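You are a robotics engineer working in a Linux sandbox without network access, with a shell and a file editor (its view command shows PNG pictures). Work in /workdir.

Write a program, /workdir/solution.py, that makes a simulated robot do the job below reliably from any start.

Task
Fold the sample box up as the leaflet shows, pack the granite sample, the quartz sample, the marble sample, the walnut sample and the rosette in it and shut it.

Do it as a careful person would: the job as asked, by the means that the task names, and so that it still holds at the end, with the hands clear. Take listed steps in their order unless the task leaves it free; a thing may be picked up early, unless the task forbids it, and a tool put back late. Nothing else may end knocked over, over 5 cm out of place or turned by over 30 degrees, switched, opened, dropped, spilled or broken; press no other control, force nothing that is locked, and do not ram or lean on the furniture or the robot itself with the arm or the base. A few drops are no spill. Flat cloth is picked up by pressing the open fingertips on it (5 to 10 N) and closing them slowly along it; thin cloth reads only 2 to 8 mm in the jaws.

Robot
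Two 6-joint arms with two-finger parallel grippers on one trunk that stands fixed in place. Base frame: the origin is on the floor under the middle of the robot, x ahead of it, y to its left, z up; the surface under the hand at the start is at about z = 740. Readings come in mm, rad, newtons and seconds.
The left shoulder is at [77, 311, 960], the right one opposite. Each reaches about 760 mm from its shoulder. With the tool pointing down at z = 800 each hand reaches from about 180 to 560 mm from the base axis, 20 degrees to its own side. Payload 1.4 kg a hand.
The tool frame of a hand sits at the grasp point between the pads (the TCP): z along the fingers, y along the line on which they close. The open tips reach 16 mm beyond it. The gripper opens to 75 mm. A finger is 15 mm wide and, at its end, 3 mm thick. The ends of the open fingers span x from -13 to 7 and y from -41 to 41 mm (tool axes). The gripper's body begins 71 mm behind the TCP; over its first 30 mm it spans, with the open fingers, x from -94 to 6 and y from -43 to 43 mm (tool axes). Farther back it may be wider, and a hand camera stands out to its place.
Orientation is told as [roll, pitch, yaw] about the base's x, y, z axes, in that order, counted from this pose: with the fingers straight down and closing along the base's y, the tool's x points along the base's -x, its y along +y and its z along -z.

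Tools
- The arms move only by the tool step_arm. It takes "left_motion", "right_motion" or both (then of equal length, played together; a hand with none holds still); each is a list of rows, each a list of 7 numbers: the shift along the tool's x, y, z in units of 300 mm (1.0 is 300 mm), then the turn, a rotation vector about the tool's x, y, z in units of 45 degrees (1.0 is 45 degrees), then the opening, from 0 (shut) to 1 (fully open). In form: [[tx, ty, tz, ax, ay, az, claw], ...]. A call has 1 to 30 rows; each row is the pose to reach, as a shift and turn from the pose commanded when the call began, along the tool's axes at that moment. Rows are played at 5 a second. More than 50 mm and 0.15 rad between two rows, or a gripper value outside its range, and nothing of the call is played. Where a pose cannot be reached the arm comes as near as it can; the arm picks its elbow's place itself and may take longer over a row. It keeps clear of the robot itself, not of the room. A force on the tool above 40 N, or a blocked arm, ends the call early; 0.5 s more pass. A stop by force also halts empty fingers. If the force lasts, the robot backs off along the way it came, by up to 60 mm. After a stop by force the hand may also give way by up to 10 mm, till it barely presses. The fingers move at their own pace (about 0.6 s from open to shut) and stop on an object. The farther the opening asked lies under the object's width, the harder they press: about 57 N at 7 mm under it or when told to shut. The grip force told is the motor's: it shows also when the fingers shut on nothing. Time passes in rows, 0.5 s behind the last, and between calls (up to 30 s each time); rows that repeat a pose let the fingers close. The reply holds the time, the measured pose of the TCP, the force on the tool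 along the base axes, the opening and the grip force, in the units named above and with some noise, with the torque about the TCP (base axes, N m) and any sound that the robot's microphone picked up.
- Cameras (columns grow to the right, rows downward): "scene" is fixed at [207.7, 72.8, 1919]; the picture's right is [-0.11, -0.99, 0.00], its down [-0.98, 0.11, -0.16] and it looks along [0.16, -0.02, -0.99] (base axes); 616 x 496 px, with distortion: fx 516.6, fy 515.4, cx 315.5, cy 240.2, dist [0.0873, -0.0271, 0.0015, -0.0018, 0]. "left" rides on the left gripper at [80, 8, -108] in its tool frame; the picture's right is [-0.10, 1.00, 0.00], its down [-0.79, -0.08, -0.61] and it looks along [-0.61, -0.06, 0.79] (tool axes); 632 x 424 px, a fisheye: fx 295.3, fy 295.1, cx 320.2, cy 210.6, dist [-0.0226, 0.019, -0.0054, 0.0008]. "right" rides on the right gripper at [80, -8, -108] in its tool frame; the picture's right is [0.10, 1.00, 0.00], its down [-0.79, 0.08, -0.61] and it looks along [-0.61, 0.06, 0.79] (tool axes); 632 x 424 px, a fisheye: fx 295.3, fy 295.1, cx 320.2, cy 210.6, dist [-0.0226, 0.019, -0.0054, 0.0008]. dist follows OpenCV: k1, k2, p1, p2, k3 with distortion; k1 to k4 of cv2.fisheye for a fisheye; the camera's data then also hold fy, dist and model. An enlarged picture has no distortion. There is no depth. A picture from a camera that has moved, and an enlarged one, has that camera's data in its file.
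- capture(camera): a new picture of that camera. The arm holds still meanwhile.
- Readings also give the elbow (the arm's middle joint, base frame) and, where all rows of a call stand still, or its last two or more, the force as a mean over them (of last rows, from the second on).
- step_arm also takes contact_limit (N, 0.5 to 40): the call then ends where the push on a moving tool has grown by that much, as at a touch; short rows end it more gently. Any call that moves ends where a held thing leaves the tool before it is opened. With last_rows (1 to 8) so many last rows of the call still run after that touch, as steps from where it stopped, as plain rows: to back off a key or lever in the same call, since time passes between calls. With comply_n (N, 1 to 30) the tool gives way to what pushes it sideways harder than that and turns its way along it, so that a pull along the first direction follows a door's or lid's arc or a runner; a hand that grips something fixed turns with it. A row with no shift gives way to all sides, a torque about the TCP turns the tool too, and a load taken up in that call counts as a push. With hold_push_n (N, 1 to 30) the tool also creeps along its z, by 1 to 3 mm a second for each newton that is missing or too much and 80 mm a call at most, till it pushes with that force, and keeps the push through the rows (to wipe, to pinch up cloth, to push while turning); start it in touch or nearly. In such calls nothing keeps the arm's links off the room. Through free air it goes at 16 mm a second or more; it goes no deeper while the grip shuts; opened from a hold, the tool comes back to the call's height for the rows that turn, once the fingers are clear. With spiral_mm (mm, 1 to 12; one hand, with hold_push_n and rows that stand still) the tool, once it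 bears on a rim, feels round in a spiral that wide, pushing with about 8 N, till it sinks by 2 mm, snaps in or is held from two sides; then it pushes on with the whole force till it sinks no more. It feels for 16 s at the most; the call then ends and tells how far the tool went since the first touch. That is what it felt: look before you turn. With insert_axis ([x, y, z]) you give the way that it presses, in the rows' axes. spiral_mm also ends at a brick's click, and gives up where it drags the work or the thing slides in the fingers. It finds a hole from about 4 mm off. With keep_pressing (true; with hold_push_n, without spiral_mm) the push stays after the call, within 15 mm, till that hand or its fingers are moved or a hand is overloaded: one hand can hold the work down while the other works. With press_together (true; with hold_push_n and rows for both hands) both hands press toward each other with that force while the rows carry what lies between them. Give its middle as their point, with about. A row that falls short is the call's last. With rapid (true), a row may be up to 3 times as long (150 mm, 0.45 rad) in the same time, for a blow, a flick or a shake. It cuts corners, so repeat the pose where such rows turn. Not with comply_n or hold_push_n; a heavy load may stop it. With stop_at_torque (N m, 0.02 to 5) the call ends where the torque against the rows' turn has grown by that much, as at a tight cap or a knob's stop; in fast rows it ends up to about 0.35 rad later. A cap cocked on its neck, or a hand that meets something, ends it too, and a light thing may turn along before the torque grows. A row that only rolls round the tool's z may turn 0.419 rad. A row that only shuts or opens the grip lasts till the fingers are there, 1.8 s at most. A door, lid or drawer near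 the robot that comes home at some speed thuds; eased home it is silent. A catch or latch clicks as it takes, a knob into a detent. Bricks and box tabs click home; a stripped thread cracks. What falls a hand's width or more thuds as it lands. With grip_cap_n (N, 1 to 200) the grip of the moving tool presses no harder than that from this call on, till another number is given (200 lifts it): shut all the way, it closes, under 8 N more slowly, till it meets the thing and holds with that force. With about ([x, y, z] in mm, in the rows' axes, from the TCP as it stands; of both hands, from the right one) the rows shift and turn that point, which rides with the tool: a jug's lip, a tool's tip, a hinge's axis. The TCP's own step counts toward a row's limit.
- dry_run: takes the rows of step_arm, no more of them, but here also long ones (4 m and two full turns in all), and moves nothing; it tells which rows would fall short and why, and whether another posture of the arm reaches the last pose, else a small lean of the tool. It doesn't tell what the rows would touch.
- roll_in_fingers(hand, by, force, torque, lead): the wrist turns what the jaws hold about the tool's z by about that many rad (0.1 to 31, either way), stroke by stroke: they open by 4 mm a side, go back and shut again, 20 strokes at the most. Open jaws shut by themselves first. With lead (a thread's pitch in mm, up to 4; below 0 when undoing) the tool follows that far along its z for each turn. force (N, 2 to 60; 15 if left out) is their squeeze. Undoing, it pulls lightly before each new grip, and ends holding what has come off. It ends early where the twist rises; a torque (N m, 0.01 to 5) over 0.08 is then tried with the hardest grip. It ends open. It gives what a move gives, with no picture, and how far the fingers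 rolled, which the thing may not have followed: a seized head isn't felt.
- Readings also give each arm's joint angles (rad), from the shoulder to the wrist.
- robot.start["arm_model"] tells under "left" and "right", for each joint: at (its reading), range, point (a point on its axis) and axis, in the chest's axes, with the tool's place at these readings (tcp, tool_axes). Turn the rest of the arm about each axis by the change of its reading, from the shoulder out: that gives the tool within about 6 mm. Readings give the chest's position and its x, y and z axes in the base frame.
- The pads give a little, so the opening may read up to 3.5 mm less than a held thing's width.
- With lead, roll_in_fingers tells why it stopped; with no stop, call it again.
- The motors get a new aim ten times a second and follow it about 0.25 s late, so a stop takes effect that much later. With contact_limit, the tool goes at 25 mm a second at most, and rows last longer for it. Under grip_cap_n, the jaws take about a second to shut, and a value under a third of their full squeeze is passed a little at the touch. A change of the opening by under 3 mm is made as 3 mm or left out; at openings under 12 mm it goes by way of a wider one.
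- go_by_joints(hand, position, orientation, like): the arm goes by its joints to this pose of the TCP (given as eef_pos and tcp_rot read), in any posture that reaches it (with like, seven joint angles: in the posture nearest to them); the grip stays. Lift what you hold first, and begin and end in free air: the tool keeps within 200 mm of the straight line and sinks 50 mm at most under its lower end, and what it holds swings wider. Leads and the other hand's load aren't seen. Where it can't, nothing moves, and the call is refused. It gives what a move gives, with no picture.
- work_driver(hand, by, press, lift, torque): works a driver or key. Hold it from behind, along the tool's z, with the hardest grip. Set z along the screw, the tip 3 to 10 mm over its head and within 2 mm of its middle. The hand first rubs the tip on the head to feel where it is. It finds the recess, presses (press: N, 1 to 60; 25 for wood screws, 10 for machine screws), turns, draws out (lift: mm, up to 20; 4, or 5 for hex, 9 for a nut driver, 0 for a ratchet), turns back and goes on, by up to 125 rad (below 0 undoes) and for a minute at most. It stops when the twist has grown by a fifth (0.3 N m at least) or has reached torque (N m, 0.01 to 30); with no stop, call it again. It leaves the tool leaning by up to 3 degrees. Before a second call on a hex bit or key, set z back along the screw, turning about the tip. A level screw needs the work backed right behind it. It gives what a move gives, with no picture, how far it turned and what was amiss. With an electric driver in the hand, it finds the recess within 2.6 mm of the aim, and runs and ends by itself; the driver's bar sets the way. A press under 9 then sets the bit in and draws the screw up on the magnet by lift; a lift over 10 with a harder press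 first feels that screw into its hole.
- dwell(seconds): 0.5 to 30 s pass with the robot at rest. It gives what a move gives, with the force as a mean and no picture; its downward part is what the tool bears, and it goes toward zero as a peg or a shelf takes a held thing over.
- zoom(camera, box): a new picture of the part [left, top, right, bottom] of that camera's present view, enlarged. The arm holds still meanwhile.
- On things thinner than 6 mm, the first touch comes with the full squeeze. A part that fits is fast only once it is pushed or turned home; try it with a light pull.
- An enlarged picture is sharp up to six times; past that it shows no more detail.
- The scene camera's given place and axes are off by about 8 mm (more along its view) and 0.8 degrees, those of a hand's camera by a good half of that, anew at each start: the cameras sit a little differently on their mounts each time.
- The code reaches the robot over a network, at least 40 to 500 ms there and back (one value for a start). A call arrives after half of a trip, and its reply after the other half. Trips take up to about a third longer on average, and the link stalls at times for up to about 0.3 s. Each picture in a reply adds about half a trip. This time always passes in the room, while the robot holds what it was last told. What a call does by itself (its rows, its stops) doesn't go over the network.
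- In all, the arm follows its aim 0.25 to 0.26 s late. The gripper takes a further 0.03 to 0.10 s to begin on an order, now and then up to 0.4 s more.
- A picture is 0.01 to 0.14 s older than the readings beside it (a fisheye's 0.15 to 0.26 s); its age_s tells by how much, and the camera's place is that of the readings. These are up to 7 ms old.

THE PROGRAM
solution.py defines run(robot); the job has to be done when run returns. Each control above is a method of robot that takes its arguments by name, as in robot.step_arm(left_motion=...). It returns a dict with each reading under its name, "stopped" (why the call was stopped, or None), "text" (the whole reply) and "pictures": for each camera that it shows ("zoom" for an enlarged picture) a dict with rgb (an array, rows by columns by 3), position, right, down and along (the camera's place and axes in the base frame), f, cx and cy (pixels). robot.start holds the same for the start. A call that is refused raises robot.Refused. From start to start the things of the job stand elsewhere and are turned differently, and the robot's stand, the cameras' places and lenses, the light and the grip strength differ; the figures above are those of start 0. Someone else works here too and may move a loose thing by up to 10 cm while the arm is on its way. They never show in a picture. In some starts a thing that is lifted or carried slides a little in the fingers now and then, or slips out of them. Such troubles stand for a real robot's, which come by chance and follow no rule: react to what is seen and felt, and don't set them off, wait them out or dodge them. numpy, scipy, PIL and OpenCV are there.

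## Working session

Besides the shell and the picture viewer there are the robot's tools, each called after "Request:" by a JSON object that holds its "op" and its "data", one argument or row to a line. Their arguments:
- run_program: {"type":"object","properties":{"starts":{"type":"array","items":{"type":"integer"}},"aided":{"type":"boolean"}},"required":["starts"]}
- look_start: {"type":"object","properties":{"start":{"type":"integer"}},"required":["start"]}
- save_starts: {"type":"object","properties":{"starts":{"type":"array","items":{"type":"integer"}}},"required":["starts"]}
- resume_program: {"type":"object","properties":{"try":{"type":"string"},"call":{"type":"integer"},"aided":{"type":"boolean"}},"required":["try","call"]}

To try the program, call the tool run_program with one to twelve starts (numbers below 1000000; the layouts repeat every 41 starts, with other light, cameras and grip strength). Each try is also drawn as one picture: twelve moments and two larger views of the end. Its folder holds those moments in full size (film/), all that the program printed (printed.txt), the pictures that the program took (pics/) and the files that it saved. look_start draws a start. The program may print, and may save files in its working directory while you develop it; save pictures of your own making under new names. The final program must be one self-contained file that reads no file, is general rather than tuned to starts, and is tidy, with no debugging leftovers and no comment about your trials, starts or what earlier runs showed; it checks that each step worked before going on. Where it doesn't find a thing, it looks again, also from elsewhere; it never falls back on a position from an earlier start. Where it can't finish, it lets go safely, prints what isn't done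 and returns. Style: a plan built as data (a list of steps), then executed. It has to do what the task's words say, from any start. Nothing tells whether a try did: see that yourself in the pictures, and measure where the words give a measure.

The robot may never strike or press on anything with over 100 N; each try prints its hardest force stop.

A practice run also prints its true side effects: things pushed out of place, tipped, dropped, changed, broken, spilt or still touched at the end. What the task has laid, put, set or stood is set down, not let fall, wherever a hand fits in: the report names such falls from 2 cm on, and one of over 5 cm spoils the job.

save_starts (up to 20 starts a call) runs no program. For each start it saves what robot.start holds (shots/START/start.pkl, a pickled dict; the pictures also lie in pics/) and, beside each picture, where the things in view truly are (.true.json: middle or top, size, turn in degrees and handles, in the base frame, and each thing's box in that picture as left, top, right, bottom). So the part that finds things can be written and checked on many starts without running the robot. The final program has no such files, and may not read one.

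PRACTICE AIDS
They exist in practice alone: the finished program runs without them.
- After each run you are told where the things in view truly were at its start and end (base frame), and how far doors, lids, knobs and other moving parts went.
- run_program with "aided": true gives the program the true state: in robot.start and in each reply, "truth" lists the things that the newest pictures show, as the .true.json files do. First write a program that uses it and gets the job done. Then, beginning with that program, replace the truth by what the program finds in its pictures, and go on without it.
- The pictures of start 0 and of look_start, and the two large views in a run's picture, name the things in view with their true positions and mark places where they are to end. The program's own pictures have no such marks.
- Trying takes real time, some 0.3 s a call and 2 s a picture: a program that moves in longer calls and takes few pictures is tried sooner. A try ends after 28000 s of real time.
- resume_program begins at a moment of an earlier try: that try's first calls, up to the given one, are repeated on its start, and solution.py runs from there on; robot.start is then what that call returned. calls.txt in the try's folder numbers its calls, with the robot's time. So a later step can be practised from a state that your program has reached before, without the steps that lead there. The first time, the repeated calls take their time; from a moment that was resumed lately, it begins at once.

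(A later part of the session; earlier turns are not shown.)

```bash
cd /workdir; cat src/i_job.py src/j_plan.py
```

```text
# ----------------------------------------------------------------- the job

RAISED = 16.0    # a panel that stands off the table by this angle is easy to fork


class Job(Watch):
    coming, tried = (), 0    # the steps after this one, and the tries at it so far
    laden = None             # how and where the sample in hand was taken
    upset = False            # whether a try was broken off

    def hover(self, hand, stroke, alone=True):
        """Takes a hand to where a stroke begins and looks; tells whether the box is about where it was thought to be."""
        box, first = self.scene.box, stroke.keys()[0]
        there = self.travel(hand, box @ first.pose, first.gap)
        if there and self.glance(self.look(hand)):
            return True
        self.inspect(hand, alone=alone)
        return differ(box, self.scene.box) < 20 and self.travel(hand, self.scene.box @ first.pose, first.gap)

    def play(self, hand, way, box=None, cap=200):
        return self.body.move({hand: way}, box or self.scene.box, grip_cap_n=cap)

    def tip(self, hand, box, finger=0):
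        """Where a fingertip, or the middle between the two, is in the frame of the box."""
        arm = self.arms[hand]
        return box.inv() @ (arm.pose @ (TIP + vec(0, finger * arm.width / 2, 0)))

    def let_go(self):
        """Takes both hands off the work and to their rests, whatever they were doing."""
        self.body.wait(0.6)
        for arm in self.arms.values():
            arm.aim_at_reading()
            arm.in_doubt = True
        if self.laden:
            self.put_back()
        for hand, arm in self.arms.items():
            if arm.pose.p[2] < TABLE_Z + 90:
                self.play(hand, [To(gap=max(arm.gap, 30), rows=3), To(arm.pose.shifted(70 * UP), speed=80)], Pose())
        self.park()

    def attend(self, step, coming):
        """Works at a step till it is done or its tries are used up; tells whether it is done well enough to go on."""
        self.coming = coming
        for self.tried in range(step.tries):
            try:
                if self.upset:
                    self.let_go()
                    self.inspect("right", {}, step.leaves)
                self.upset = False
                if step.done(self.scene):
                    break
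                self.take_on(step)
            except self.faults as fault:
                print(f"{step.title}: {fault}")
                self.upset = True
        return not self.upset and step.done(self.scene, 6)

    def take_on(self, step):
        step.do(self, step)

    # Making room

    def carry(self, hand, handle, boxes):
        self.park(OTHER[hand])
        if not self.hover(hand, handle):
            return False
        end = boxes[-1]
        way = [to.placed(self.scene.box) for to in handle.land()] + [handle.bear().placed(box) for box in boxes[1:]]
        stop = self.play(hand, way + [handle.at(rows=3).placed(end)], Pose())
        held = self.arms[hand].pose @ handle.at().pose.inv()
        self.scene.box = on_table(*held.p[:2], held.yaw())
        self.play(hand, handle.leave())
        self.inspect(hand)
        return not stop and differ(end, self.scene.box) < 30

    def clear_away(self):
        """Draws one of the samples that lie nearest to the box away from it."""
        scene = self.scene
        nearest = sorted(scene.samples, key=lambda name: norm(scene.box @ card_points(scene.angles) - scene.samples[name].p).min())
        return any(self.slide(name, scene.samples[name].p[1] + 120) for name in nearest)

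    def arrange(self, step, berths=None):
        """Finds a hand with room for the step, carrying the box where it must."""
        scene, berths = self.scene, berths or {}
        for attempt in range(6):
            act = step.act(scene.angles)
            cast = scene.cast(act, scene.box)
            crowds = attempt == 0 and any(scene.berth(name, scene.box) < least for name, least in berths.items())
            if cast.score > (9 if attempt == 0 else -5) and cast.room > 7 and not crowds:
                break
            handles = scene.handles() or cast.room <= TIGHT and Drag.kinds()
            legs = handles and scene.carrying(handles, act, self.wishes(step), berths)
            if legs:
                all(self.carry(*leg) for leg in legs)
            elif cast.room > TIGHT or not self.clear_away():
                break
        else:
            cast = scene.cast(step.act(scene.angles), scene.box)
        if cast.room <= 0:
            raise Trouble("no hand has room for it")
        return cast

    def wishes(self, step):
        angles, acts = self.scene.angles, []
        for before, after in zip([step] + self.coming, self.coming[:3]):
            angles = {**angles, **before.leaves}
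            acts.append(after.act(angles))
        return acts

    def begin(self, step):
        """Has the helping hand hold the box and the main hand hover; gives the main hand and the strokes."""
        for _ in range(4):
            cast = self.arrange(step)
            hand, helper = cast.hand, OTHER[cast.hand]
            strokes = [kinds[i] for kinds, i in zip(step.kinds(self.scene.angles), cast.picks)]
            if len(strokes) == 1:
                self.park(helper)
                if self.hover(hand, strokes[0]):
                    return hand, strokes
                continue
            self.park(hand)
            if self.hover(helper, strokes[1]):
                box, (near, *down) = self.scene.box, strokes[1].land()
                self.play(helper, down, self.home_in(helper, near, box))
                if self.hover(hand, strokes[0], False):
                    return hand, strokes
                self.play(helper, strokes[1].leave(), box)
        raise Trouble("the box does not stay in its place")

    def finish(self, step, hand, stroke, holder=None):
        self.play(hand, stroke.leave())
        if holder:
            self.play(OTHER[hand], holder.leave())
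        self.inspect(hand, step.leaves)

    def home_in(self, hand, to, frame, cap=200):
        """Plays a waypoint and makes up for the level miss that the joints' friction leaves; gives the frame that does so."""
        goal = frame @ to.pose.p
        for _ in range(3):
            self.play(hand, [to, To(rows=2)], frame, cap)
            miss = (goal - self.arms[hand].pose.p) * (1, 1, 0)
            if not 1.2 < norm(miss) < 9:
                break
            frame = frame.shifted(0.7 * miss)
        return frame

    # Folding

    def flip(self, step):
        """Pinches a flat panel by its edge and rolls it off the table."""
        hand, (flip,) = self.begin(step)
        roll, before = 0, self.scene.angles[flip.touches[0]]
        flip.pin_back(12 * (self.scene.slips % 2) * ("side" in flip.touches[0]))
        stop = self.play(hand, flip.land()) or self.play(hand, [To(gap=0)], cap=flip.SQUEEZE)
        if not stop and flip.gripped(self.arms[hand].width):
            for k in (1, 2):
                stop = stop or self.play(hand, flip.roll(roll, k * flip.ROLL / 2), cap=flip.SQUEEZE + k % 2)
                roll = roll if stop else k * flip.ROLL / 2
        self.play(hand, flip.leave(roll))
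        self.inspect(hand, step.leaves)
        self.scene.slips = self.scene.slips + 1 if self.scene.angles[flip.touches[0]] < min(before + 5, RAISED) else 0

    def crease(self, step):
        """Forks a panel, bends it over, holds it there till the crease has set and lets it spring back."""
        hand, strokes = self.begin(step)
        if not self.play(hand, strokes[0].fork() + strokes[0].bend()):
            self.body.wait(4)
        self.finish(step, hand, *strokes)

    def bend(self, step):
        """Creases a panel; one that lies too low for the fork is first raised further."""
        low = self.scene.angles[step.panel] < (22 if self.tried % 2 else RAISED - 3.5)
        return self.flip(step.start) if low else self.crease(step)

    def flatten(self, step):
        """Lays a wing over; one that leans out too far for that is first bent again."""
        return self.crease(step) if step.start.done(self.scene) else self.bend(step.start)

    def back_up(self, hand, roll, gap, load):
        """Plays a waypoint of the beak and moves its aim till the backing fingertip holds the wall upright."""
        for _ in range(4):
            if self.play(hand, [roll.beak(gap, load)]):
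                return False
            miss = -84 - self.tip(hand, self.scene.box, roll.side)[1]
            if abs(miss) < 2.5:
                return True
            roll.lead = np.clip(roll.lead + 0.8 * miss, -14, 14)
        return False

    def stand_wall(self, hand, roll):
        """Stands the front wall up and takes it and the inner wall between the fingers."""
        return (not self.play(hand, roll.land() + roll.stand()) and self.back_up(hand, roll, 70, 0)
                and not self.play(hand, [roll.beak(*how) for how in ((48, 0), (36, 0.25), (24, 0.45), (24, 0.6))])
                and any(self.back_up(hand, roll, 24, load) for load in (0.8, 0.6))
                and self.arms[hand].width < 32 and abs(self.tip(hand, self.scene.box, roll.side)[2] - 38) < 11)

    def reach(self, hand, stroke):
        first = stroke.keys()[0]
        self.travel(hand, self.scene.box @ first.pose, first.gap)

    def roll(self, step):
        """One hand holds the front wall upright while the other tucks the ears behind it; then the inner wall goes over them."""
        hand, (roll, holder, *pinches, second, prop) = self.begin(step)
        first, helper = next(pinch for pinch in pinches if pinch.name != second.name), OTHER[hand]
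        if not self.stand_wall(hand, roll):
            self.play(hand, [roll.beak(OPEN, 0)] + (roll.land() + roll.stand())[::-1])
            self.play(helper, holder.leave())
            self.inspect(hand, {name: self.scene.angles[name] for name in ("front wall", "wall top", "inner wall")})
            return
        self.play(helper, holder.leave())
        sprung = {name: self.scene.angles[name] for name in step.leaves}
        self.scene.angles.update(roll.moves)
        self.reach(helper, first)
        self.play(helper, first.land())
        self.play(helper, first.leave())
        self.reach(helper, second)
        self.play(helper, second.land(10))
        roll.lead = 0
        self.play(hand, roll.roll())
        self.play(helper, second.leave())
        self.reach(helper, prop)
        self.play(helper, prop.fork() + prop.bend())
        self.latch(hand, roll)
        self.play(helper, prop.leave())
        self.play(hand, roll.leave())
        self.inspect(hand, sprung, {**sprung, "front wall": 54, "wall top": 30}, step.leaves)

    def latch(self, hand, roll):
        """Pushes the inner wall down and presses on its top till both tabs have clicked."""
        height, self.body.heard = 60, ""
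        for press in (16, 24, 24) + (30,) * 11:
            self.play(hand, [roll.push(height - 5, press), To(rows=2)])
            self.body.wait(1)
            height = self.tip(hand, self.scene.box, -roll.side)[2]
            if height < 35:
                break
        self.play(hand, [roll.palm(0, 22, rows=6)])
        for _ in range(16):
            self.play(hand, [To(rows=1)])
            self.play(hand, [roll.palm(0, 30)], cap=7)
            self.body.wait(3.5)
            if self.body.heard.count("click") > 1:
                break

    # Packing

    def note_place(self, name, place):
        """Keeps where a sample is: in the box's frame if it is in the box."""
        scene = self.scene
        scene.samples.pop(name, None)
        scene.packed.pop(name, None)
        if place and place.p[2] > TABLE_Z + 1:
            scene.packed[name] = scene.box.inv() @ place
        elif place:
            scene.samples[name] = place

    def reach_for(self, hand, name, stroke):
        """Takes a hand to where a stroke on a sample begins and looks; gives the sample's pose if it is still about there."""
        place, first = self.scene.whereabouts()[name], stroke.keys()[0]
        self.park(OTHER[hand])
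        there = self.travel(hand, place @ first.pose, first.gap)
        seen = self.spot([self.look(hand)], name, place)
        self.note_place(name, seen)
        return seen if there else None

    def search(self, name):
        """Looks for a sample on the table and then in the box, on its floor and on the others."""
        self.hunt()
        if name not in self.scene.samples:
            sights = self.inspect("left", {}, {})
            for height in (CARD, CARD + 20):
                if name not in self.scene.packed:
                    self.note_place(name, self.spot(sights, name, self.scene.box.shifted(height * UP), 72, 90))

    def slide(self, name, least_y=-999):
        way = self.scene.sliding(name, least_y)
        if way is None:
            return False
        hand, slide = way
        place = self.reach_for(hand, name, slide)
        if place:
            self.play(hand, slide.draw(), place)
            self.play(hand, slide.leave(), place)
            self.note_place(name, self.spot([self.look(hand)], name, place @ Pose(slide.way * slide.length), 32, 45))
        if name not in self.scene.samples:
            self.hunt()
        return True

    def pack(self, step):
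        name, scene = step.sample, self.scene
        if name not in scene.whereabouts():
            return self.search(name)
        self.arrange(step)
        grips = self.make_room(step) if name in scene.whereabouts() else None
        if grips and self.pick_up(name, grips[0]):
            self.set_down(name, grips[1])

    def make_room(self, step):
        """The grips for a sample; if there are none, it is drawn to a handier place or the box is taken from its side."""
        name, scene = step.sample, self.scene
        for berth in (50, 90, 130):
            grips = scene.grips(name)
            if grips or name not in scene.samples or self.slide(name):
                return grips
            self.arrange(step, {name: berth})
        self.clear_away()

    def holds(self, take):
        return -4 < self.arms["left"].width - take.width < 2

    def pick_up(self, name, take):
        place = self.reach_for("left", name, take)
        if not place:
            return False
        self.note_place(name, None)
        self.laden = take, self.home_in("left", take.at(26, take.wide), place)
        self.play("left", [take.at(0, take.wide, speed=80), take.at(0, take.width + 6, rows=2)], self.laden[1])
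        self.play("left", [To(gap=0), take.at(0), To(rows=2)], self.laden[1], take.FORCE)
        if self.holds(take):
            self.play("left", [take.at(68, speed=100)], self.laden[1], take.FORCE)
        if not self.holds(take):
            self.put_back()
            self.note_place(name, place)
        return bool(self.laden)

    def put_back(self):
        """Lets go of a sample where it was taken."""
        (take, place), self.laden = self.laden, None
        if self.arms["left"].width > 30:
            if norm((place @ take.grip.p - self.arms["left"].goal.p)[:2]) > 10:
                self.travel("left", place @ take.at(68).pose, laden=True)
            self.play("left", [take.at(0, speed=80)], place, take.FORCE)
        self.play("left", [To(gap=take.wide, rows=3), take.at(68, take.wide)], place)

    def set_down(self, name, put):
        scene, arm = self.scene, self.arms["left"]
        for _ in range(3):
            self.travel("left", scene.box @ put.keys()[0].pose, laden=True)
            sight = self.look("left")
            if not self.holds(put) or self.glance(sight):
                break
            self.inspect("right", alone=False)
        else:
            return self.put_back()
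        if self.holds(put):
            self.grip_as_seen(sight, name, put)
            frame = self.home_in("left", put.at(26, speed=100), scene.box, put.FORCE)
            self.play("left", [put.at(8, speed=60), put.at(-2, speed=40), To(rows=2)], frame, put.FORCE)
        self.laden = None
        if not self.holds(put):
            return self.play("left", [put.at(75, put.width)])
        lies = arm.pose @ put.grip.inv() @ put.place
        self.play("left", [put.at(0, put.width + 7, rows=3), put.at(25, put.width + 7, speed=80), put.at(75, put.width)], frame)
        sight, meant = self.look("left"), scene.box @ put.place
        seen = self.spot([sight], name, meant)
        if seen and norm(seen.p - meant.p) < 15:
            self.note_place(name, on_table(*lies.p[:2], lies.yaw()).shifted(put.place.p[2] * UP))

    def grip_as_seen(self, sight, name, put):
        """Makes up for how a sample has slid or tipped in the fingers."""
        meant = sight.arm.pose @ put.grip.inv() @ put.place
        shape = BlockShape(name, None, meant @ Pose(-TABLE_Z * UP))
        along, tip = (0, 4) if PLACES[name][2] == "y" else (1, 5)
        states, doubt = around(np.zeros(6), (along, 15, 3), (3, 9, 3), (tip, 24, 6)), np.full(6, 0.8)
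        doubt[[along, 3, tip]] = 4, 2, 4
        state = states[(scores([sight], shape, states, 2) - unlikely(states, doubt).sum(1)).argmax()]
        state = polish([sight], shape, state, state, doubt)[0]
        merit, shown = borne_out([sight], shape, state)
        if merit.sum() > 0.4 * (3 + shown.sum()):
            put.grip = put.place @ (shape.frame @ state_poses(state)).inv() @ sight.arm.pose

    # Shutting

    def bear_on_wall(self, hand, guide):
        """Tells whether the fingertips bear on the top of the front wall; where they have slid off it, they try again."""
        for _ in range(3):
            _, y, z = self.tip(hand, self.scene.box)
            if z > 47:
                break
            self.play(hand, [guide.at(y, z, rows=2), guide.at(y, 70)])
            guide.lead[1] += 2.5 * np.sign(guide.TOP - y)
            self.play(hand, guide.land())
        guide.lead = np.zeros(3)
        return self.tip(hand, self.scene.box)[2] > 47

    def lower_lid(self, hand, swing, opening, within):
        """Presses on the lid, as hard as it takes to bring it to a slope; tells whether it came there."""
        for _ in range(7):
            if self.play(hand, swing.lower(opening)):
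                return False
            miss = swing.opening(self.tip(hand, self.scene.box)) - opening
            if abs(miss) < within:
                return True
            swing.firmer += np.clip(0.09 * miss, -0.8, 0.8)
        return abs(miss) < 2 * within

    def tuck(self, hand, swing, guide, deeper):
        """Pushes the flap in over the front wall and the lid down after it; tells whether the flap has gone in."""
        helper, box = OTHER[hand], self.scene.box
        for _ in range(4):
            self.body.move({helper: [guide.push_in(deeper), To(rows=2)], hand: [swing.hold()]}, box)
            miss = vec(guide.along, guide.IN + deeper, guide.HIGH) - self.tip(helper, box)
            if abs(miss[1]) < 2:
                break
            guide.lead += 0.9 * miss * (0, 1, 1)
        self.play(hand, swing.tuck())
        guide.lead = np.zeros(3)
        return -10 < swing.opening(self.tip(hand, box)) < 12

    def shut(self, step):
        """One hand swings the lid over; the other holds the box and then pushes the flap in behind the front wall."""
        hand, (swing, guide) = self.begin(step)
        helper, sprung = OTHER[hand], {name: self.scene.angles[name] for name in step.leaves}
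        if not self.bear_on_wall(helper, guide):
            self.play(helper, guide.leave())
            return self.inspect(hand)
        tucked, over = False, not self.play(hand, swing.fork() + swing.bend()) and self.lower_lid(hand, swing, 43, 3.5)
        for k, deeper in enumerate((2, 5, 8) if over else ()):
            self.play(helper, guide.make_way()[k > 0:])
            self.lower_lid(hand, swing, 33, 6)
            tucked = self.lower_lid(hand, swing, 24, 2.5) and self.tuck(hand, swing, guide, deeper)
            if tucked:
                break
        self.play(helper, guide.make_way()[1:] + guide.leave()[1:])
        if tucked:
            self.play(hand, swing.press())
        self.play(hand, swing.leave())
        self.inspect(hand, sprung, {"back wall": 86, "lid": 70, "lid flap": 76}, step.leaves)


# ---------------------------------------------------------------- the plan

class Step:
    """One step of the plan: what does it, its strokes (the main one first), the angles that it is to leave and the least ones."""

    vital = True    # whether the steps after it need it

    def __init__(self, title, do, kinds, leaves, least, tries=4):
        self.title, self.do, self.kinds, self.leaves, self.least, self.tries = title, do, kinds, leaves, least, tries

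    def act(self, angles):
        return Act(angles, *self.kinds(angles))

    def done(self, scene, margin=0):
        return all(scene.angles[name] >= angle - margin for name, angle in self.least.items())


class BendStep(Step):
    def __init__(self, title, panel, least, tops=(124,)):
        super().__init__(title, Job.bend, lambda angles: [Bend.kinds(panel, angles, tops)], {panel: 70}, {panel: least}, 8)
        self.panel = panel
        self.start = Step(title, Job.flip, lambda angles: [Flip.kinds(panel, angles)], {panel: 18}, {panel: RAISED}, 12)


class RollStep(Step):
    def __init__(self):
        leaves = {**LATCHED, "back wall": 39, "right back ear": 85, "left back ear": 85}
        super().__init__("roll the inner wall in", Job.roll, self.strokes, leaves, {}, 4)

    @staticmethod
    def strokes(angles):
        right, left = (Pinch.kinds(side + " side", angles, (95,), (-50, -25, -10, 10, 25, 50)) for side in SIDES)
        return [Roll.kinds(angles), Hold.kinds((20, 40), 27), right, left, right + left, Prop.kinds(angles)]

    def done(self, scene, margin=0):
        return latched(scene.angles)


class PackStep(Step):
    vital = False

    def __init__(self, name):
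        super().__init__(f"pack the {name}", Job.pack, lambda angles: [Put.kinds(name)], {}, {}, 12)
        self.sample = name

    def done(self, scene, margin=0):
        return self.sample in scene.packed if margin else scene.stowed(self.sample)


class ShutStep(Step):
    def __init__(self):
        super().__init__("shut the lid", Job.shut, lambda angles: [Swing.kinds(angles), Guide.kinds()],
                         {"back wall": 90, "lid": 91, "lid flap": 88}, {}, 5)

    def done(self, scene, margin=0):
        return scene.angles["back wall"] + scene.angles["lid"] > 176


def bend_steps(*how):
    step = BendStep(*how)
    return [step.start, step]


def wing_steps(name):
    start, bend = bend_steps(f"crease the {name}", name, 65)
    flatten = Step(f"crease the {name} well", Job.flatten, lambda angles: [Flatten.kinds(name)], {name: 95}, {name: 88}, 6)
    flatten.start = bend
    return [start, bend, flatten]


def ear_step(name):
    rest = 72 if "back" in name else 63
    return Step(f"fold the {name} in", Job.crease, lambda angles: [Twist.kinds(name, angles), Hold.kinds((-25, 0, 25))], {name: rest}, {name: rest - 5})


def make_plan(sides):
    plan = []
    for side in sides:
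        plan += bend_steps(f"fold the {side} side up", side + " side", 48, (124, 100))
    plan += [BendStep(f"crease the {side} side well", side + " side", 65) for side in sides]
    plan += bend_steps("crease the inner wall", "inner wall", 58)
    for side in sides:
        plan += wing_steps(side + " lid wing")
    plan += bend_steps("crease the lid flap", "lid flap", 60)
    plan += [ear_step(f"{side} {end} ear") for end in ("front", "back") for side in sides]
    plan += [Step("lift the back wall", Job.crease, lambda angles: [Heave.kinds(angles), Hold.kinds((-40, -10))],
                  {"back wall": 34}, {"back wall": 29}),
             Step("fold the back wall up", Job.crease, lambda angles: [Shove.kinds(angles), Hold.kinds((-58, -45), 28)],
                  {"back wall": 44}, {"back wall": 40}),
             Step("fold the front wall up", Job.crease, lambda angles: [Raise.kinds(angles), Hold.kinds((10, 35))],
                  {"front wall": 36, "inner wall": 54}, {"front wall": 26}),
             RollStep()]
    return plan + [PackStep(name) for name in SAMPLES] + [ShutStep()]


def side_order(scene):
    """The sides of the box, the one that the hands reach better first."""
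    def ease(side):
        flip, bend = bend_steps("", side + " side", 0, (124, 100))
        return min(scene.cast(flip.act(scene.angles), scene.box).score, scene.cast(bend.act({**scene.angles, **flip.leaves}), scene.box).score)

    return sorted(SIDES, key=ease, reverse=True)


def execute(job, plan):
    """Works through the plan; gives the steps that are not done."""
    undone = []
    for i, step in enumerate(plan):
        if not job.attend(step, plan[i + 1:]):
            if step.vital:
                return undone + plan[i:]
            undone.append(step)
    return undone


def work(job):
    try:
        job.survey()
        undone = execute(job, make_plan(side_order(job.scene)))
    except job.faults as fault:
        print(f"cannot begin: {fault}")
        undone = make_plan(list(SIDES))
    if undone:
        job.let_go()
        print("Not done: " + "; ".join(dict.fromkeys(step.title for step in undone)) + ".")
    else:
        job.park()
        print("The box is folded, packed and shut.")
```

```bash
cd /workdir; cat src/f_room.py; cat src/c_box.py
```

```text
# -------------------------------------------------------------------- room
# Room is counted in mm; a degree that a joint has left counts as two.

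HAND_BALLS = np.array([(-44, 0, -105, 48), (85, 0, -120, 26), (40, 0, -112, 26), (-15, 0, -35, 24), (-62, 0, -52, 32),
                       (-85, 52, -70, 22), (-85, -52, -70, 22), (-5, 48, -62, 22), (-5, -48, -62, 22)], float)
BALL_RADII = np.r_[HAND_BALLS[:, 3], 44, 46, 53, 40, 45, 68]
CHEST = vec(-60, -410, 845), vec(172, 410, 918)
LEAFLET = vec(0, -210, -150), vec(297, 210, 0)    # in its own frame: x up the board, z out of its face
SAMPLE_RADIUS = 40.0
TIGHT, ROOMY = 3.0, 25.0
HOME = vec(400, -30, 225)                         # where both hands reach the box best: x, y, yaw


def balls(hand, q):
    """The middles of balls that cover the hand and the forearm."""
    points, axes = joint_axes(hand, q)
    elbow, wrist, knuckle = (points[..., i, :] for i in (2, 3, 4))
    links = [knuckle - 56 * axes[..., 4, :], knuckle, wrist + (knuckle - wrist) / 6] + [wrist + k * (elbow - wrist) for k in (0.33, 0.6, 0.9)]
    return np.concatenate([tool_at(hand, q).spread(HAND_BALLS[:, :3]), np.stack(links, -2)], -2)


def outside(points, low, high):
    d = np.maximum(low - points, points - high)
    return norm(np.maximum(d, 0)) + np.minimum(d.max(-1), 0)


def through(eye, points, low, high):
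    """Whether the lines of sight to these points pass through a block."""
    ray = points - eye + 1e-6
    a, b = (low - eye) / ray, (high - eye) / ray
    first, last = np.minimum(a, b).max(-1), np.maximum(a, b).min(-1)
    return (first < last) & (first < 1) & (last > 0)


def apart(a, b):
    """The gap between two arms' balls."""
    return (norm(a[..., :, None, :] - b[..., None, :, :]) - BALL_RADII[:, None] - BALL_RADII).min((-1, -2))


def off_hand(points, gap, solid=False):
    """How far points, given in the tool's frame, lie from the hand; if `solid`, also from the space between its fingers."""
    x, y, z = points[..., 0], np.abs(points[..., 1]), points[..., 2]
    flare, thick = np.interp(z, (-52, -35, 16), (-98, -57, -6)), np.interp(z, (-55, -12, 16), (25, 8, 3))
    finger = np.max([x - 6, 0.7 * (flare - x), z - 16, -71 - z, gap / 2 - y - 99 * solid, y - gap / 2 - thick], 0)
    wrist = np.maximum(np.hypot(x + 44, y) - 40, np.abs(z + 160) - 60)
    return np.min([finger, wrist, outside(points, vec(-94, -43, -101), vec(6, 43, -71)),
                   outside(points, vec(0, -32, -130), vec(102, 32, -92))], 0)


class Choice:
    """The kinds of one stroke, with the room that each has among the panels at these sets of angles."""

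    def __init__(self, strokes, *states):
        self.strokes, self.first = strokes, strokes[0]
        keys = [s.keys() for s in strokes]
        self.poses = Pose.stack([Pose.stack([k.pose for k in way]) for way in keys])
        self.pushes = np.array([[k.wrench(k.pose) for k in way] for way in keys]).reshape(len(keys), -1, 2, 3)
        self.gaps = np.array([[k.gap or 0.0 for k in way] for way in keys])
        self.cost = np.array([s.cost for s in strokes])
        card = {}
        for touches in {s.touches for s in strokes}:
            points = np.concatenate([np.zeros((0, 3))] + [card_points(angles, touches) for angles in states])
            card[touches] = np.r_[points[points[:, 2] > 6], [(0, 0, -999)]]
        camera = self.poses.spread(np.array([(102, y, -92) for y in (-32, 32)]))[..., 2].min((1, 2))
        gaps = [off_hand(self.poses[i].inv().spread(card[s.touches]), self.gaps[i, :, None]).min() for i, s in enumerate(strokes)]
        self.clear = np.minimum(2 * camera - 10, 10 + 3 * (np.array(gaps) - self.first.slack))


class Act:
    """A stroke of one hand and what the other hand does meanwhile."""

    def __init__(self, angles, main, *helping):
        moved = {**angles, **main[0].moves}
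        self.choices = [Choice(main, angles)] + [Choice(strokes, angles, moved) for strokes in helping]


class Cast:
    """A hand for an act, and which kind of each of its strokes to take."""

    def __init__(self, score=-99.0, room=-99.0, hand=None, picks=()):
        self.score, self.room, self.hand, self.picks = score, room, hand, picks


class Scene:
    """What is known of the table and the things on it."""

    def __init__(self, arms):
        self.arms = arms
        self.corners = self.edge = self.leaflet = self.box = None    # the table's corners, and its near edge
        self.angles = dict.fromkeys(PANELS, 0.0)
        self.samples, self.packed = {}, {}    # poses on the table, and in the frame of the box
        self.slips = 0                        # how often in a row a rim has slipped from the fingers

    def off_furniture(self, points):
        return np.minimum(outside(points, *CHEST), outside(self.leaflet.inv() @ points, *LEAFLET) if self.leaflet else 999)

    def behind_leaflet(self, eye, points):
        board = self.leaflet.inv()
        return through(board @ eye, board @ points, LEAFLET[0] * (1, 1, 0) - 8, LEAFLET[1] + 8)

    def off_samples(self, points, without=()):
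        """The level distance from the samples on the table, for points that are low enough to meet them."""
        gaps = [norm(points[..., :2] - place.p[:2]) - SAMPLE_RADIUS for name, place in self.samples.items() if name not in without]
        return np.where(points[..., 2] < TABLE_Z + 35, np.min(gaps + [np.full(points.shape[:-1], 999.0)], 0), 999.0)

    def box_room(self, boxes):
        points = boxes.spread(card_points(self.angles)[::3])
        return np.minimum(np.min([self.off_furniture(points), self.off_samples(points), points[..., 0] - 125], (0, -1)),
                          -outside(boxes.p[..., :2], *self.corners) - 45)

    def aims(self, hand, poses, pushes):
        """The joint angles that are commanded for the tool to exert these wrenches at these poses."""
        q = joints_for(hand, poses)
        return q - self.arms[hand].offset + GIVE * joint_torques(hand, q, pushes.reshape(q.shape))

    def swept(self, choice, hand, box, picks):
        """The arm's balls at each key, both where it is and where it aims."""
        poses = box @ choice.poses[picks]
        return balls(hand, np.stack([joints_for(hand, poses), self.aims(hand, poses, choice.pushes[picks] @ box.R.T)], -2))

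    def arm_room(self, hand, q):
        return np.minimum(2 * joint_room(q - self.arms[hand].offset), (self.off_furniture(balls(hand, q)) - BALL_RADII).min(-1))

    def room(self, choice, hand, frames, on_box=True):
        """The room of each kind of a stroke (rows) in each of the frames (columns)."""
        room = np.full((len(choice.strokes), len(frames.p)), -50.0)
        for i in np.flatnonzero(choice.clear > 0) if hand in choice.first.hands else ():
            poses = frames[:, None] @ choice.poses[i]
            q = joints_for(hand, poses)
            room[i] = 2 * joint_room(q).min(1)
            near = room[i] > 0
            if not near.any():
                continue
            poses, q = poses[near], q[near]
            pushes = (choice.pushes[i] @ np.swapaxes(frames.R[near, None], -1, -2)).reshape(q.shape)
            rooms = [self.arm_room(hand, q), 2 * joint_room(self.aims(hand, poses, pushes)) + 6,
                     choice.strokes[i].firmness(hand, poses, pushes, self.slips)]
            if on_box:
                rooms += [np.where(poses.p[..., 2] < TABLE_Z + 30, poses.p[..., 0] - self.edge - choice.gaps[i] / 2, 99),
                          self.off_samples(poses.p) - choice.gaps[i] / 2 + 15]
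            room[i, near] = np.minimum(np.min(rooms, (0, 2)), choice.clear[i])
        return np.minimum(room, ROOMY)

    def promise(self, act, boxes):
        """The best score that the act's main stroke has with the box at each of these poses."""
        main = act.choices[0]
        return np.max([np.where(r > TIGHT, r - main.cost[:, None], -50) for r in (self.room(main, h, boxes) for h in HANDS)], (0, 1))

    def cast(self, act, box, on_box=True):
        best, main = Cast(), act.choices[0]
        for hand in HANDS:
            other, room = OTHER[hand], self.room(main, hand, box[None], on_box)[:, 0]
            order = [i for i in np.argsort(main.cost - room)[:8] if room[i] > 0]
            helping = []
            for choice in act.choices[1:] if order else ():
                own = self.room(choice, other, box[None])[:, 0]
                able = np.flatnonzero(own >= min(own.max(), 0.1))
                helping.append((able, own[able], choice.cost[able], self.swept(choice, other, box, able)))
            for i in order:
                body, picks, least, cost = self.swept(main, hand, box, i), [i], room[i], main.cost[i]
                for (able, own, costs, others), keys in zip(helping, main.first.beside) if least - cost > best.score else ():
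                    own = np.minimum(np.minimum(own, max(least, 15)), apart(others[:, :, None], body[keys]).min((1, 2, 3)) - 4)
                    j = np.argmax(np.where(own > TIGHT, own - costs / 2, own - 50))
                    picks, least, cost = picks + [able[j]], min(least, own[j]), cost + costs[j] / 2
                score = least - cost - 30 * (least < TIGHT)
                if score > best.score and len(picks) == len(act.choices):
                    best = Cast(score, least, hand, picks)
        return best

    def sample_room(self, name, points):
        """How far a sample at these points would lie from everything else."""
        card = self.box @ card_points(self.angles)
        card = norm(points[..., None, :2] - card[card[:, 2] < TABLE_Z + 60, :2]).min(-1) - 15
        return np.min([self.off_samples(points, (name,)), self.off_furniture(points + 20 * UP), card, -outside(points[..., :2], *self.corners)], 0) - SAMPLE_RADIUS

    def whereabouts(self):
        return {**self.samples, **{name: self.box @ place for name, place in self.packed.items()}}

    def sample_rooms(self, name, strokes, hand):
        """The room that each of these strokes has on a sample."""
        choice, places = Choice(strokes), self.whereabouts()
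        room = self.room(choice, hand, places[name][None], False)[:, 0]
        things = np.concatenate([self.box @ card_points(self.angles, ["floor"])] + [p @ sample_points(n) for n, p in places.items() if n != name])
        for i in np.flatnonzero(room > 0):
            room[i] = min(room[i], 3 * off_hand((places[name] @ choice.poses[i]).inv().spread(things), choice.gaps[i, :, None], True).min())
        return room

    def stowed(self, name):
        """Whether a sample lies in the box, out of the way of the wings and the flap."""
        return name in self.packed and outside((self.packed[name] @ sample_points(name))[:, :2], *HOLD).max() < 1

    def place_for(self, name):
        """The spot in the box nearest to a sample's own place that leaves room round it; on another sample if there is none."""
        half, others = vec(*SAMPLES[name][:2]) / 2, {n: p for n, p in self.packed.items() if n != name}
        spots = np.array(list(product(range(-64, 65, 2), range(-44, 45, 2))), float)
        room = -outside(spots, HOLD[0] + half, HOLD[1] - half) + 2
        reach = half + 5 * (np.array(["x", "y"]) == PLACES[name][2])
        for other, place in others.items():
            room = np.minimum(room, outside((place @ sample_points(other))[:, :2] - spots[:, None], -reach, reach).min(1))
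        if room.max() < 1:
            lowest = min(others.values(), key=lambda place: place.p[2] + norm(place.p[:2]) / 20)
            return Pose((*np.clip(lowest.p[:2], HOLD[0] + half + 4, HOLD[1] - half - 4), lowest.p[2] + 20))
        merit = np.minimum(room, 7) - 99 * (room < 1) - norm(spots - PLACES[name][:2]) / 4
        return Pose((*spots[merit.argmax()], CARD))

    def grips(self, name):
        """The best way to take a sample and to set it down in the box, or None."""
        takes, puts = Take.kinds(name), Put.kinds(name, self.place_for(name))
        rooms = zip(takes, self.sample_rooms(name, takes, "left")), zip(puts, self.room(Choice(puts, self.angles), "left", self.box[None])[:, 0])
        pairs = [(min(a, 15) + min(b, 15) - take.cost, take, put) for (take, a), (put, b) in product(*rooms)
                 if take.tilt == put.tilt and a > TIGHT and b > 0]
        return max(pairs, key=lambda pair: pair[0])[1:] if pairs else None

    def berth(self, name, boxes):
        """How far the box keeps from a sample on the table at each of these poses."""
        return norm(boxes.spread(card_points(self.angles)[::3])[..., :2] - self.samples[name].p[:2]).min(-1) - SAMPLE_RADIUS

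    def sliding(self, name, least_y):
        """The hand and the slide that bring a sample nearest to where it is handy and beyond `least_y`, or None."""
        def awkward(p):
            reach = norm((p - SHOULDER["left"])[..., :2])
            return np.maximum(np.abs(reach - 370) - 80, 0) + np.maximum(310 - p[..., 0], 0) + np.maximum(least_y - p[..., 1], 0)

        place, slides = self.samples[name], Slide.kinds(name)
        ways = place.p + np.array([place.R @ s.way * s.length for s in slides])[:, None] * np.linspace(0.2, 1, 5)[:, None]
        free = self.sample_room(name, ways).min(1) > min(0, self.sample_room(name, place.p) - 1)
        gain = awkward(place.p) - awkward(ways[:, -1]) - [s.cost for s in slides]
        able = np.flatnonzero(free & (gain > 0))
        options = [(gain[i] + min(room, 15), hand, slides[i]) for hand in HANDS if len(able)
                   for i, room in zip(able, self.sample_rooms(name, [slides[i] for i in able], hand)) if room > TIGHT]
        return max(options, key=lambda option: option[0])[1:] if options else None

    def handles(self):
        """The grips for carrying; a side that is set upright would press the back wall down with its ear."""
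        raised = self.angles["back wall"] > 12
        grips = [s for side in SIDES for s in Pinch.kinds(side + " side", self.angles, (0, 80) if raised else (78, 92)) if s.rest > 45]
        for grip in grips:
            grip.cost += 5 * raised * (grip.angle - grip.rest)
        return grips

    def carrying(self, handles, act, wishes, berths):
        """How to carry the box to where the act, and if it can be the wished ones, have room, and the samples that
        are named in `berths` have so much round them: [(hand, handle, poses)]."""
        here = vec(*self.box.p[:2], self.box.yaw())
        cells = np.stack(np.meshgrid(30.0 * np.arange(-11, 12), 35.0 * np.arange(-12, 13), 15.0 * np.arange(24), indexing="ij"), -1) + here
        boxes, start = on_table(*np.moveaxis(cells, -1, 0)), (11, 12, 0)
        free = (np.abs(cells[..., 0] - 420) < 200) & (np.abs(cells[..., 1] + 50) < 330)
        free[[0, -1]] = free[:, [0, -1]] = False
        free[free] = self.box_room(boxes[free]) > min(12, self.box_room(self.box) - 1)
        free[start] = True
        handles = Choice(handles, self.angles)
        room = np.zeros((1 + 2 * len(handles.strokes), *free.shape), np.float32)
        room[0, free] = ROOMY
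        room[1:, free] = np.concatenate([self.room(handles, h, boxes[free]) for h in HANDS])
        able = room > 1
        node = np.full(able.shape, -1)
        node[able] = np.arange(able.sum())
        held = able.copy()
        held[0] = False
        links = [(np.broadcast_to(node[0], able.shape)[held], node[held], 4 + np.r_[0, handles.cost, handles.cost][np.nonzero(held)[0]] / 8)]
        for step in list(product((-1, 0, 1), repeat=3))[:13]:
            beside = np.roll(node, step, (1, 2, 3))
            both = held & (beside >= 0) & (handles.first.turns or step[2] == 0)
            links.append((node[both], beside[both], np.full(both.sum(), 0.25 * norm(step))))
        a, b, length = (np.concatenate(column) for column in zip(*links))
        tight = np.maximum(9 - room[able], 0) / 8
        graph = csr_matrix((length + tight[a] + tight[b], (a, b)), (able.sum(),) * 2)
        effort, before = csgraph.dijkstra(graph, False, node[0][start], return_predecessors=True)
        ends = np.flatnonzero(np.isfinite(effort[:free.sum()]))
        places, away = boxes[free][ends], cells[free][ends] - HOME
        bonus = np.minimum(self.box_room(places), 35) / 6 - effort[ends] - norm(away[:, :2]) / 80 - np.abs(wrap(away[:, 2])) / 30
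        bonus += sum(np.minimum(self.berth(name, places) - least, 0) for name, least in berths.items())
        bonus += np.minimum((room[1:, free] > 8).sum(0), 12)[ends] / 4
        acts, weights = [act] + wishes, [act.choices[0].first.weight] + [0.7 ** k / 2 for k in range(len(wishes))]
        promise = [self.promise(a, places) for a in acts]
        bound = bonus + weights[0] * promise[0] + sum(w * np.maximum(p, -5) for w, p in zip(weights[1:], promise[1:]))
        best, end = -np.inf, None
        for k in np.argsort(-bound)[:250]:
            if bound[k] <= best or promise[0][k] < -40:
                break
            total = bound[k]
            for a, w, p in zip(acts, weights, promise):
                if total > best and len(a.choices) > 1 and p[k] > -40:
                    cast, floor = self.cast(a, places[k]), -np.inf if a is act else -5
                    total += w * (max(cast.score if cast.room > TIGHT else -np.inf, floor) - max(p[k], floor))
            if total > best:
                best, end = total, ends[k]
        if end is None:
            return None
        path, spots = [], np.argwhere(able)
        while end >= 0:
            path, end = [spots[end]] + path, before[end]
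        count = len(handles.strokes)
        return [(HANDS[(layer - 1) // count], handles.strokes[(layer - 1) % count], [boxes[tuple(s[1:])] for s in run])
                for layer, run in groupby(path, lambda s: s[0]) if layer]


# ----------------------------------------------------------------- the box
# Box frame: origin on the table under the middle of the floor, y toward the lid, z up.

CARD = 3.0
HALF_OUTLINE = [
    (36.5, -188.6), (37.7, -191.5), (68.9, -191.5), (70.7, -188.6), (90.7, -188.6), (94.2, -133.8), (97.6, -133.6),
    (97.4, -79.3), (100.2, -79.3), (100.2, -138), (135.8, -138), (145.8, -118), (146, -79.2), (147.8, -79.2),
    (147.8, 79.2), (146, 79.2), (145.8, 118), (135.8, 138), (100.2, 138), (100.2, 79.2), (97.2, 79.2), (97, 134),
    (93, 134), (92.9, 140), (100.8, 141.7), (110.7, 148.4), (119, 157.9), (127.9, 171.5), (135.3, 187.5),
    (135.3, 263.7), (93.2, 279.7), (93, 287), (87.7, 287), (75.7, 330)]


def mirrored(half):
    return np.array(half + [(-x, y) for x, y in half[::-1]], float)


OUTLINE = mirrored(HALF_OUTLINE)
SLOTS = [np.array([(s * 34.7, -77.4), (s * 34.7, -72.5), (s * 71.9, -72.5), (s * 71.9, -77.4)])[::s] for s in (1, -1)]


def edge_points(polygons, step=5.0, shortest=8.0):
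    """Points along the sides of anticlockwise polygons, with their outward normals."""
    points, normals = [], []
    for polygon in polygons:
        for a, b in zip(polygon, np.roll(polygon, -1, 0)):
            length = np.linalg.norm(b - a)
            if length >= shortest:
                n = max(1, int((length - 4) / step))
                d = (b - a) / length
                points.append(a + np.outer(2 + (np.arange(n) + 0.5) / n * (length - 4), d))
                normals.append(np.tile([d[1], -d[0]], (n, 1)))
    return np.concatenate(points), np.concatenate(normals)


class Panel:
    """A panel as it lies in the flat blank: its parent, a point of its crease, the way out from there, its corners."""

    def __init__(self, parent, crease, out, corners, spread=45.0, width=None):
        self.parent, self.crease, self.out = parent, vec(*crease, CARD / 2), vec(*out, 0)
        self.axis = np.cross(self.out, UP)
        corners = np.array(corners, float)
        area = (corners[:, 0] * np.roll(corners[:, 1], -1) - corners[:, 1] * np.roll(corners[:, 0], -1)).sum()
        self.corners = corners if area > 0 else corners[::-1]
        self.width = np.median(np.sort((self.corners - crease) @ out)[-2:]) if width is None else width
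        self.grips = (-spread, 0, spread)
        low, high = corners.min(0) + 8, corners.max(0) - 4
        inside = [p for p in np.mgrid[low[0]:high[0]:16, low[1]:high[1]:16].reshape(2, -1).T
                  if cv2.pointPolygonTest(np.float32(corners), tuple(p), False) > 0]
        flat = np.array([*self.corners, *edge_points([self.corners], 12)[0], *inside])
        self.points = np.c_[flat, np.full(len(flat), CARD / 2)]

    def frame(self, along=0.0):
        """On the table under the crease: x outward, y along the crease."""
        return Pose(self.crease * (1, 1, 0) - along * self.axis, np.c_[self.out, -self.axis, UP])


PANELS = {
    "floor": Panel(None, (0, 0), (0, 1), mirrored([(96.5, -81.6), (96.5, 81.6)])),
    "front wall": Panel("floor", (0, -81.6), (0, -1), mirrored([(97.5, -132.6), (97.5, -81.6)])),
    "wall top": Panel("front wall", (0, -132.6), (0, -1), mirrored([(93.8, -139.5), (94.2, -132.6)])),
    "inner wall": Panel("wall top", (0, -139.5), (0, -1), mirrored(HALF_OUTLINE[:5] + [(93.8, -139.5)]), 15, 49.1),
    "back wall": Panel("floor", (0, 81.6), (0, 1), mirrored([(97.1, 81.6), (97.1, 132.6)])),
    "lid": Panel("back wall", (0, 132.6), (0, 1), mirrored([(93, 132.6), (93, 285.7)])),
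    "lid flap": Panel("lid", (0, 285.7), (0, 1), mirrored([(88, 285.7), (75.7, 330)]), 30)}
SIDES = {"right": 1, "left": -1}
for side, s in SIDES.items():
    PANELS[side + " side"] = Panel("floor", (s * 96.5, 0), (s, 0), [(s * x, y) for x, y in (
        (96.5, -78), (147.8, -78), (147.8, 78), (96.5, 78))])
    for end, e in (("front", -1), ("back", 1)):
        PANELS[f"{side} {end} ear"] = Panel(side + " side", (s * 123, e * 78), (0, e), [(s * x, e * y) for x, y in (
            (100.2, 78), (100.2, 138), (135.8, 138), (145.8, 118), (146, 78))])
    PANELS[side + " lid wing"] = Panel("lid", (s * 92.4, 225), (s, 0), [(s * x, y) for x, y in (
        [(92.4, 140)] + HALF_OUTLINE[24:30] + [(92.4, 280)])], 20)


def fold(angles):
    """Where each panel's flat coordinates get to with the creases at these angles (numbers or arrays)."""
    poses = {}
    for name, panel in PANELS.items():
        R = about(panel.axis, angles.get(name, 0.0))
        turn = Pose(panel.crease - R @ panel.crease, R)
        poses[name] = poses[panel.parent] @ turn if panel.parent else turn
    return poses


def card_points(angles, without=()):
    poses = fold(angles)
    return np.concatenate([poses[name] @ panel.points for name, panel in PANELS.items() if name not in without])


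# Each sample's length, width and height, and its place in the box: x, y and the axis along which the fingers close.
SAMPLES = {"granite sample": (50, 50, 20), "quartz sample": (50, 50, 20), "marble sample": (50, 50, 20),
           "walnut sample": (70, 45, 19), "rosette": (56, 56, 20)}
PLACES = {"granite sample": (-58, 34, "y"), "quartz sample": (58, 34, "y"), "marble sample": (0, 34, "y"),
          "walnut sample": (-40, -30, "y"), "rosette": (42, -30, "x")}    # x, y and the way the fingers close
HOLD = vec(-89, -67), vec(89, 72)                                         # the floor that wings and flap leave free
LATCHED = {"front wall": 89.5, "wall top": 79.0, "inner wall": 100.0, "right side": 89.0, "left side": 89.0,
           "right front ear": 90.0, "left front ear": 90.0}               # the angles that the tabs keep


def latched(angles):
    """Only the tabs keep the front wall and the sides upright."""
    return angles["front wall"] > 80 and min(angles["right side"], angles["left side"]) > 83


def sample_points(name):
    """Points round the top of a sample, in its own frame."""
    length, width, height = SAMPLES[name]
    return np.array([(x * length / 2, y * width / 2, height) for x, y in product(np.linspace(-1, 1, 5), repeat=2)])
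```

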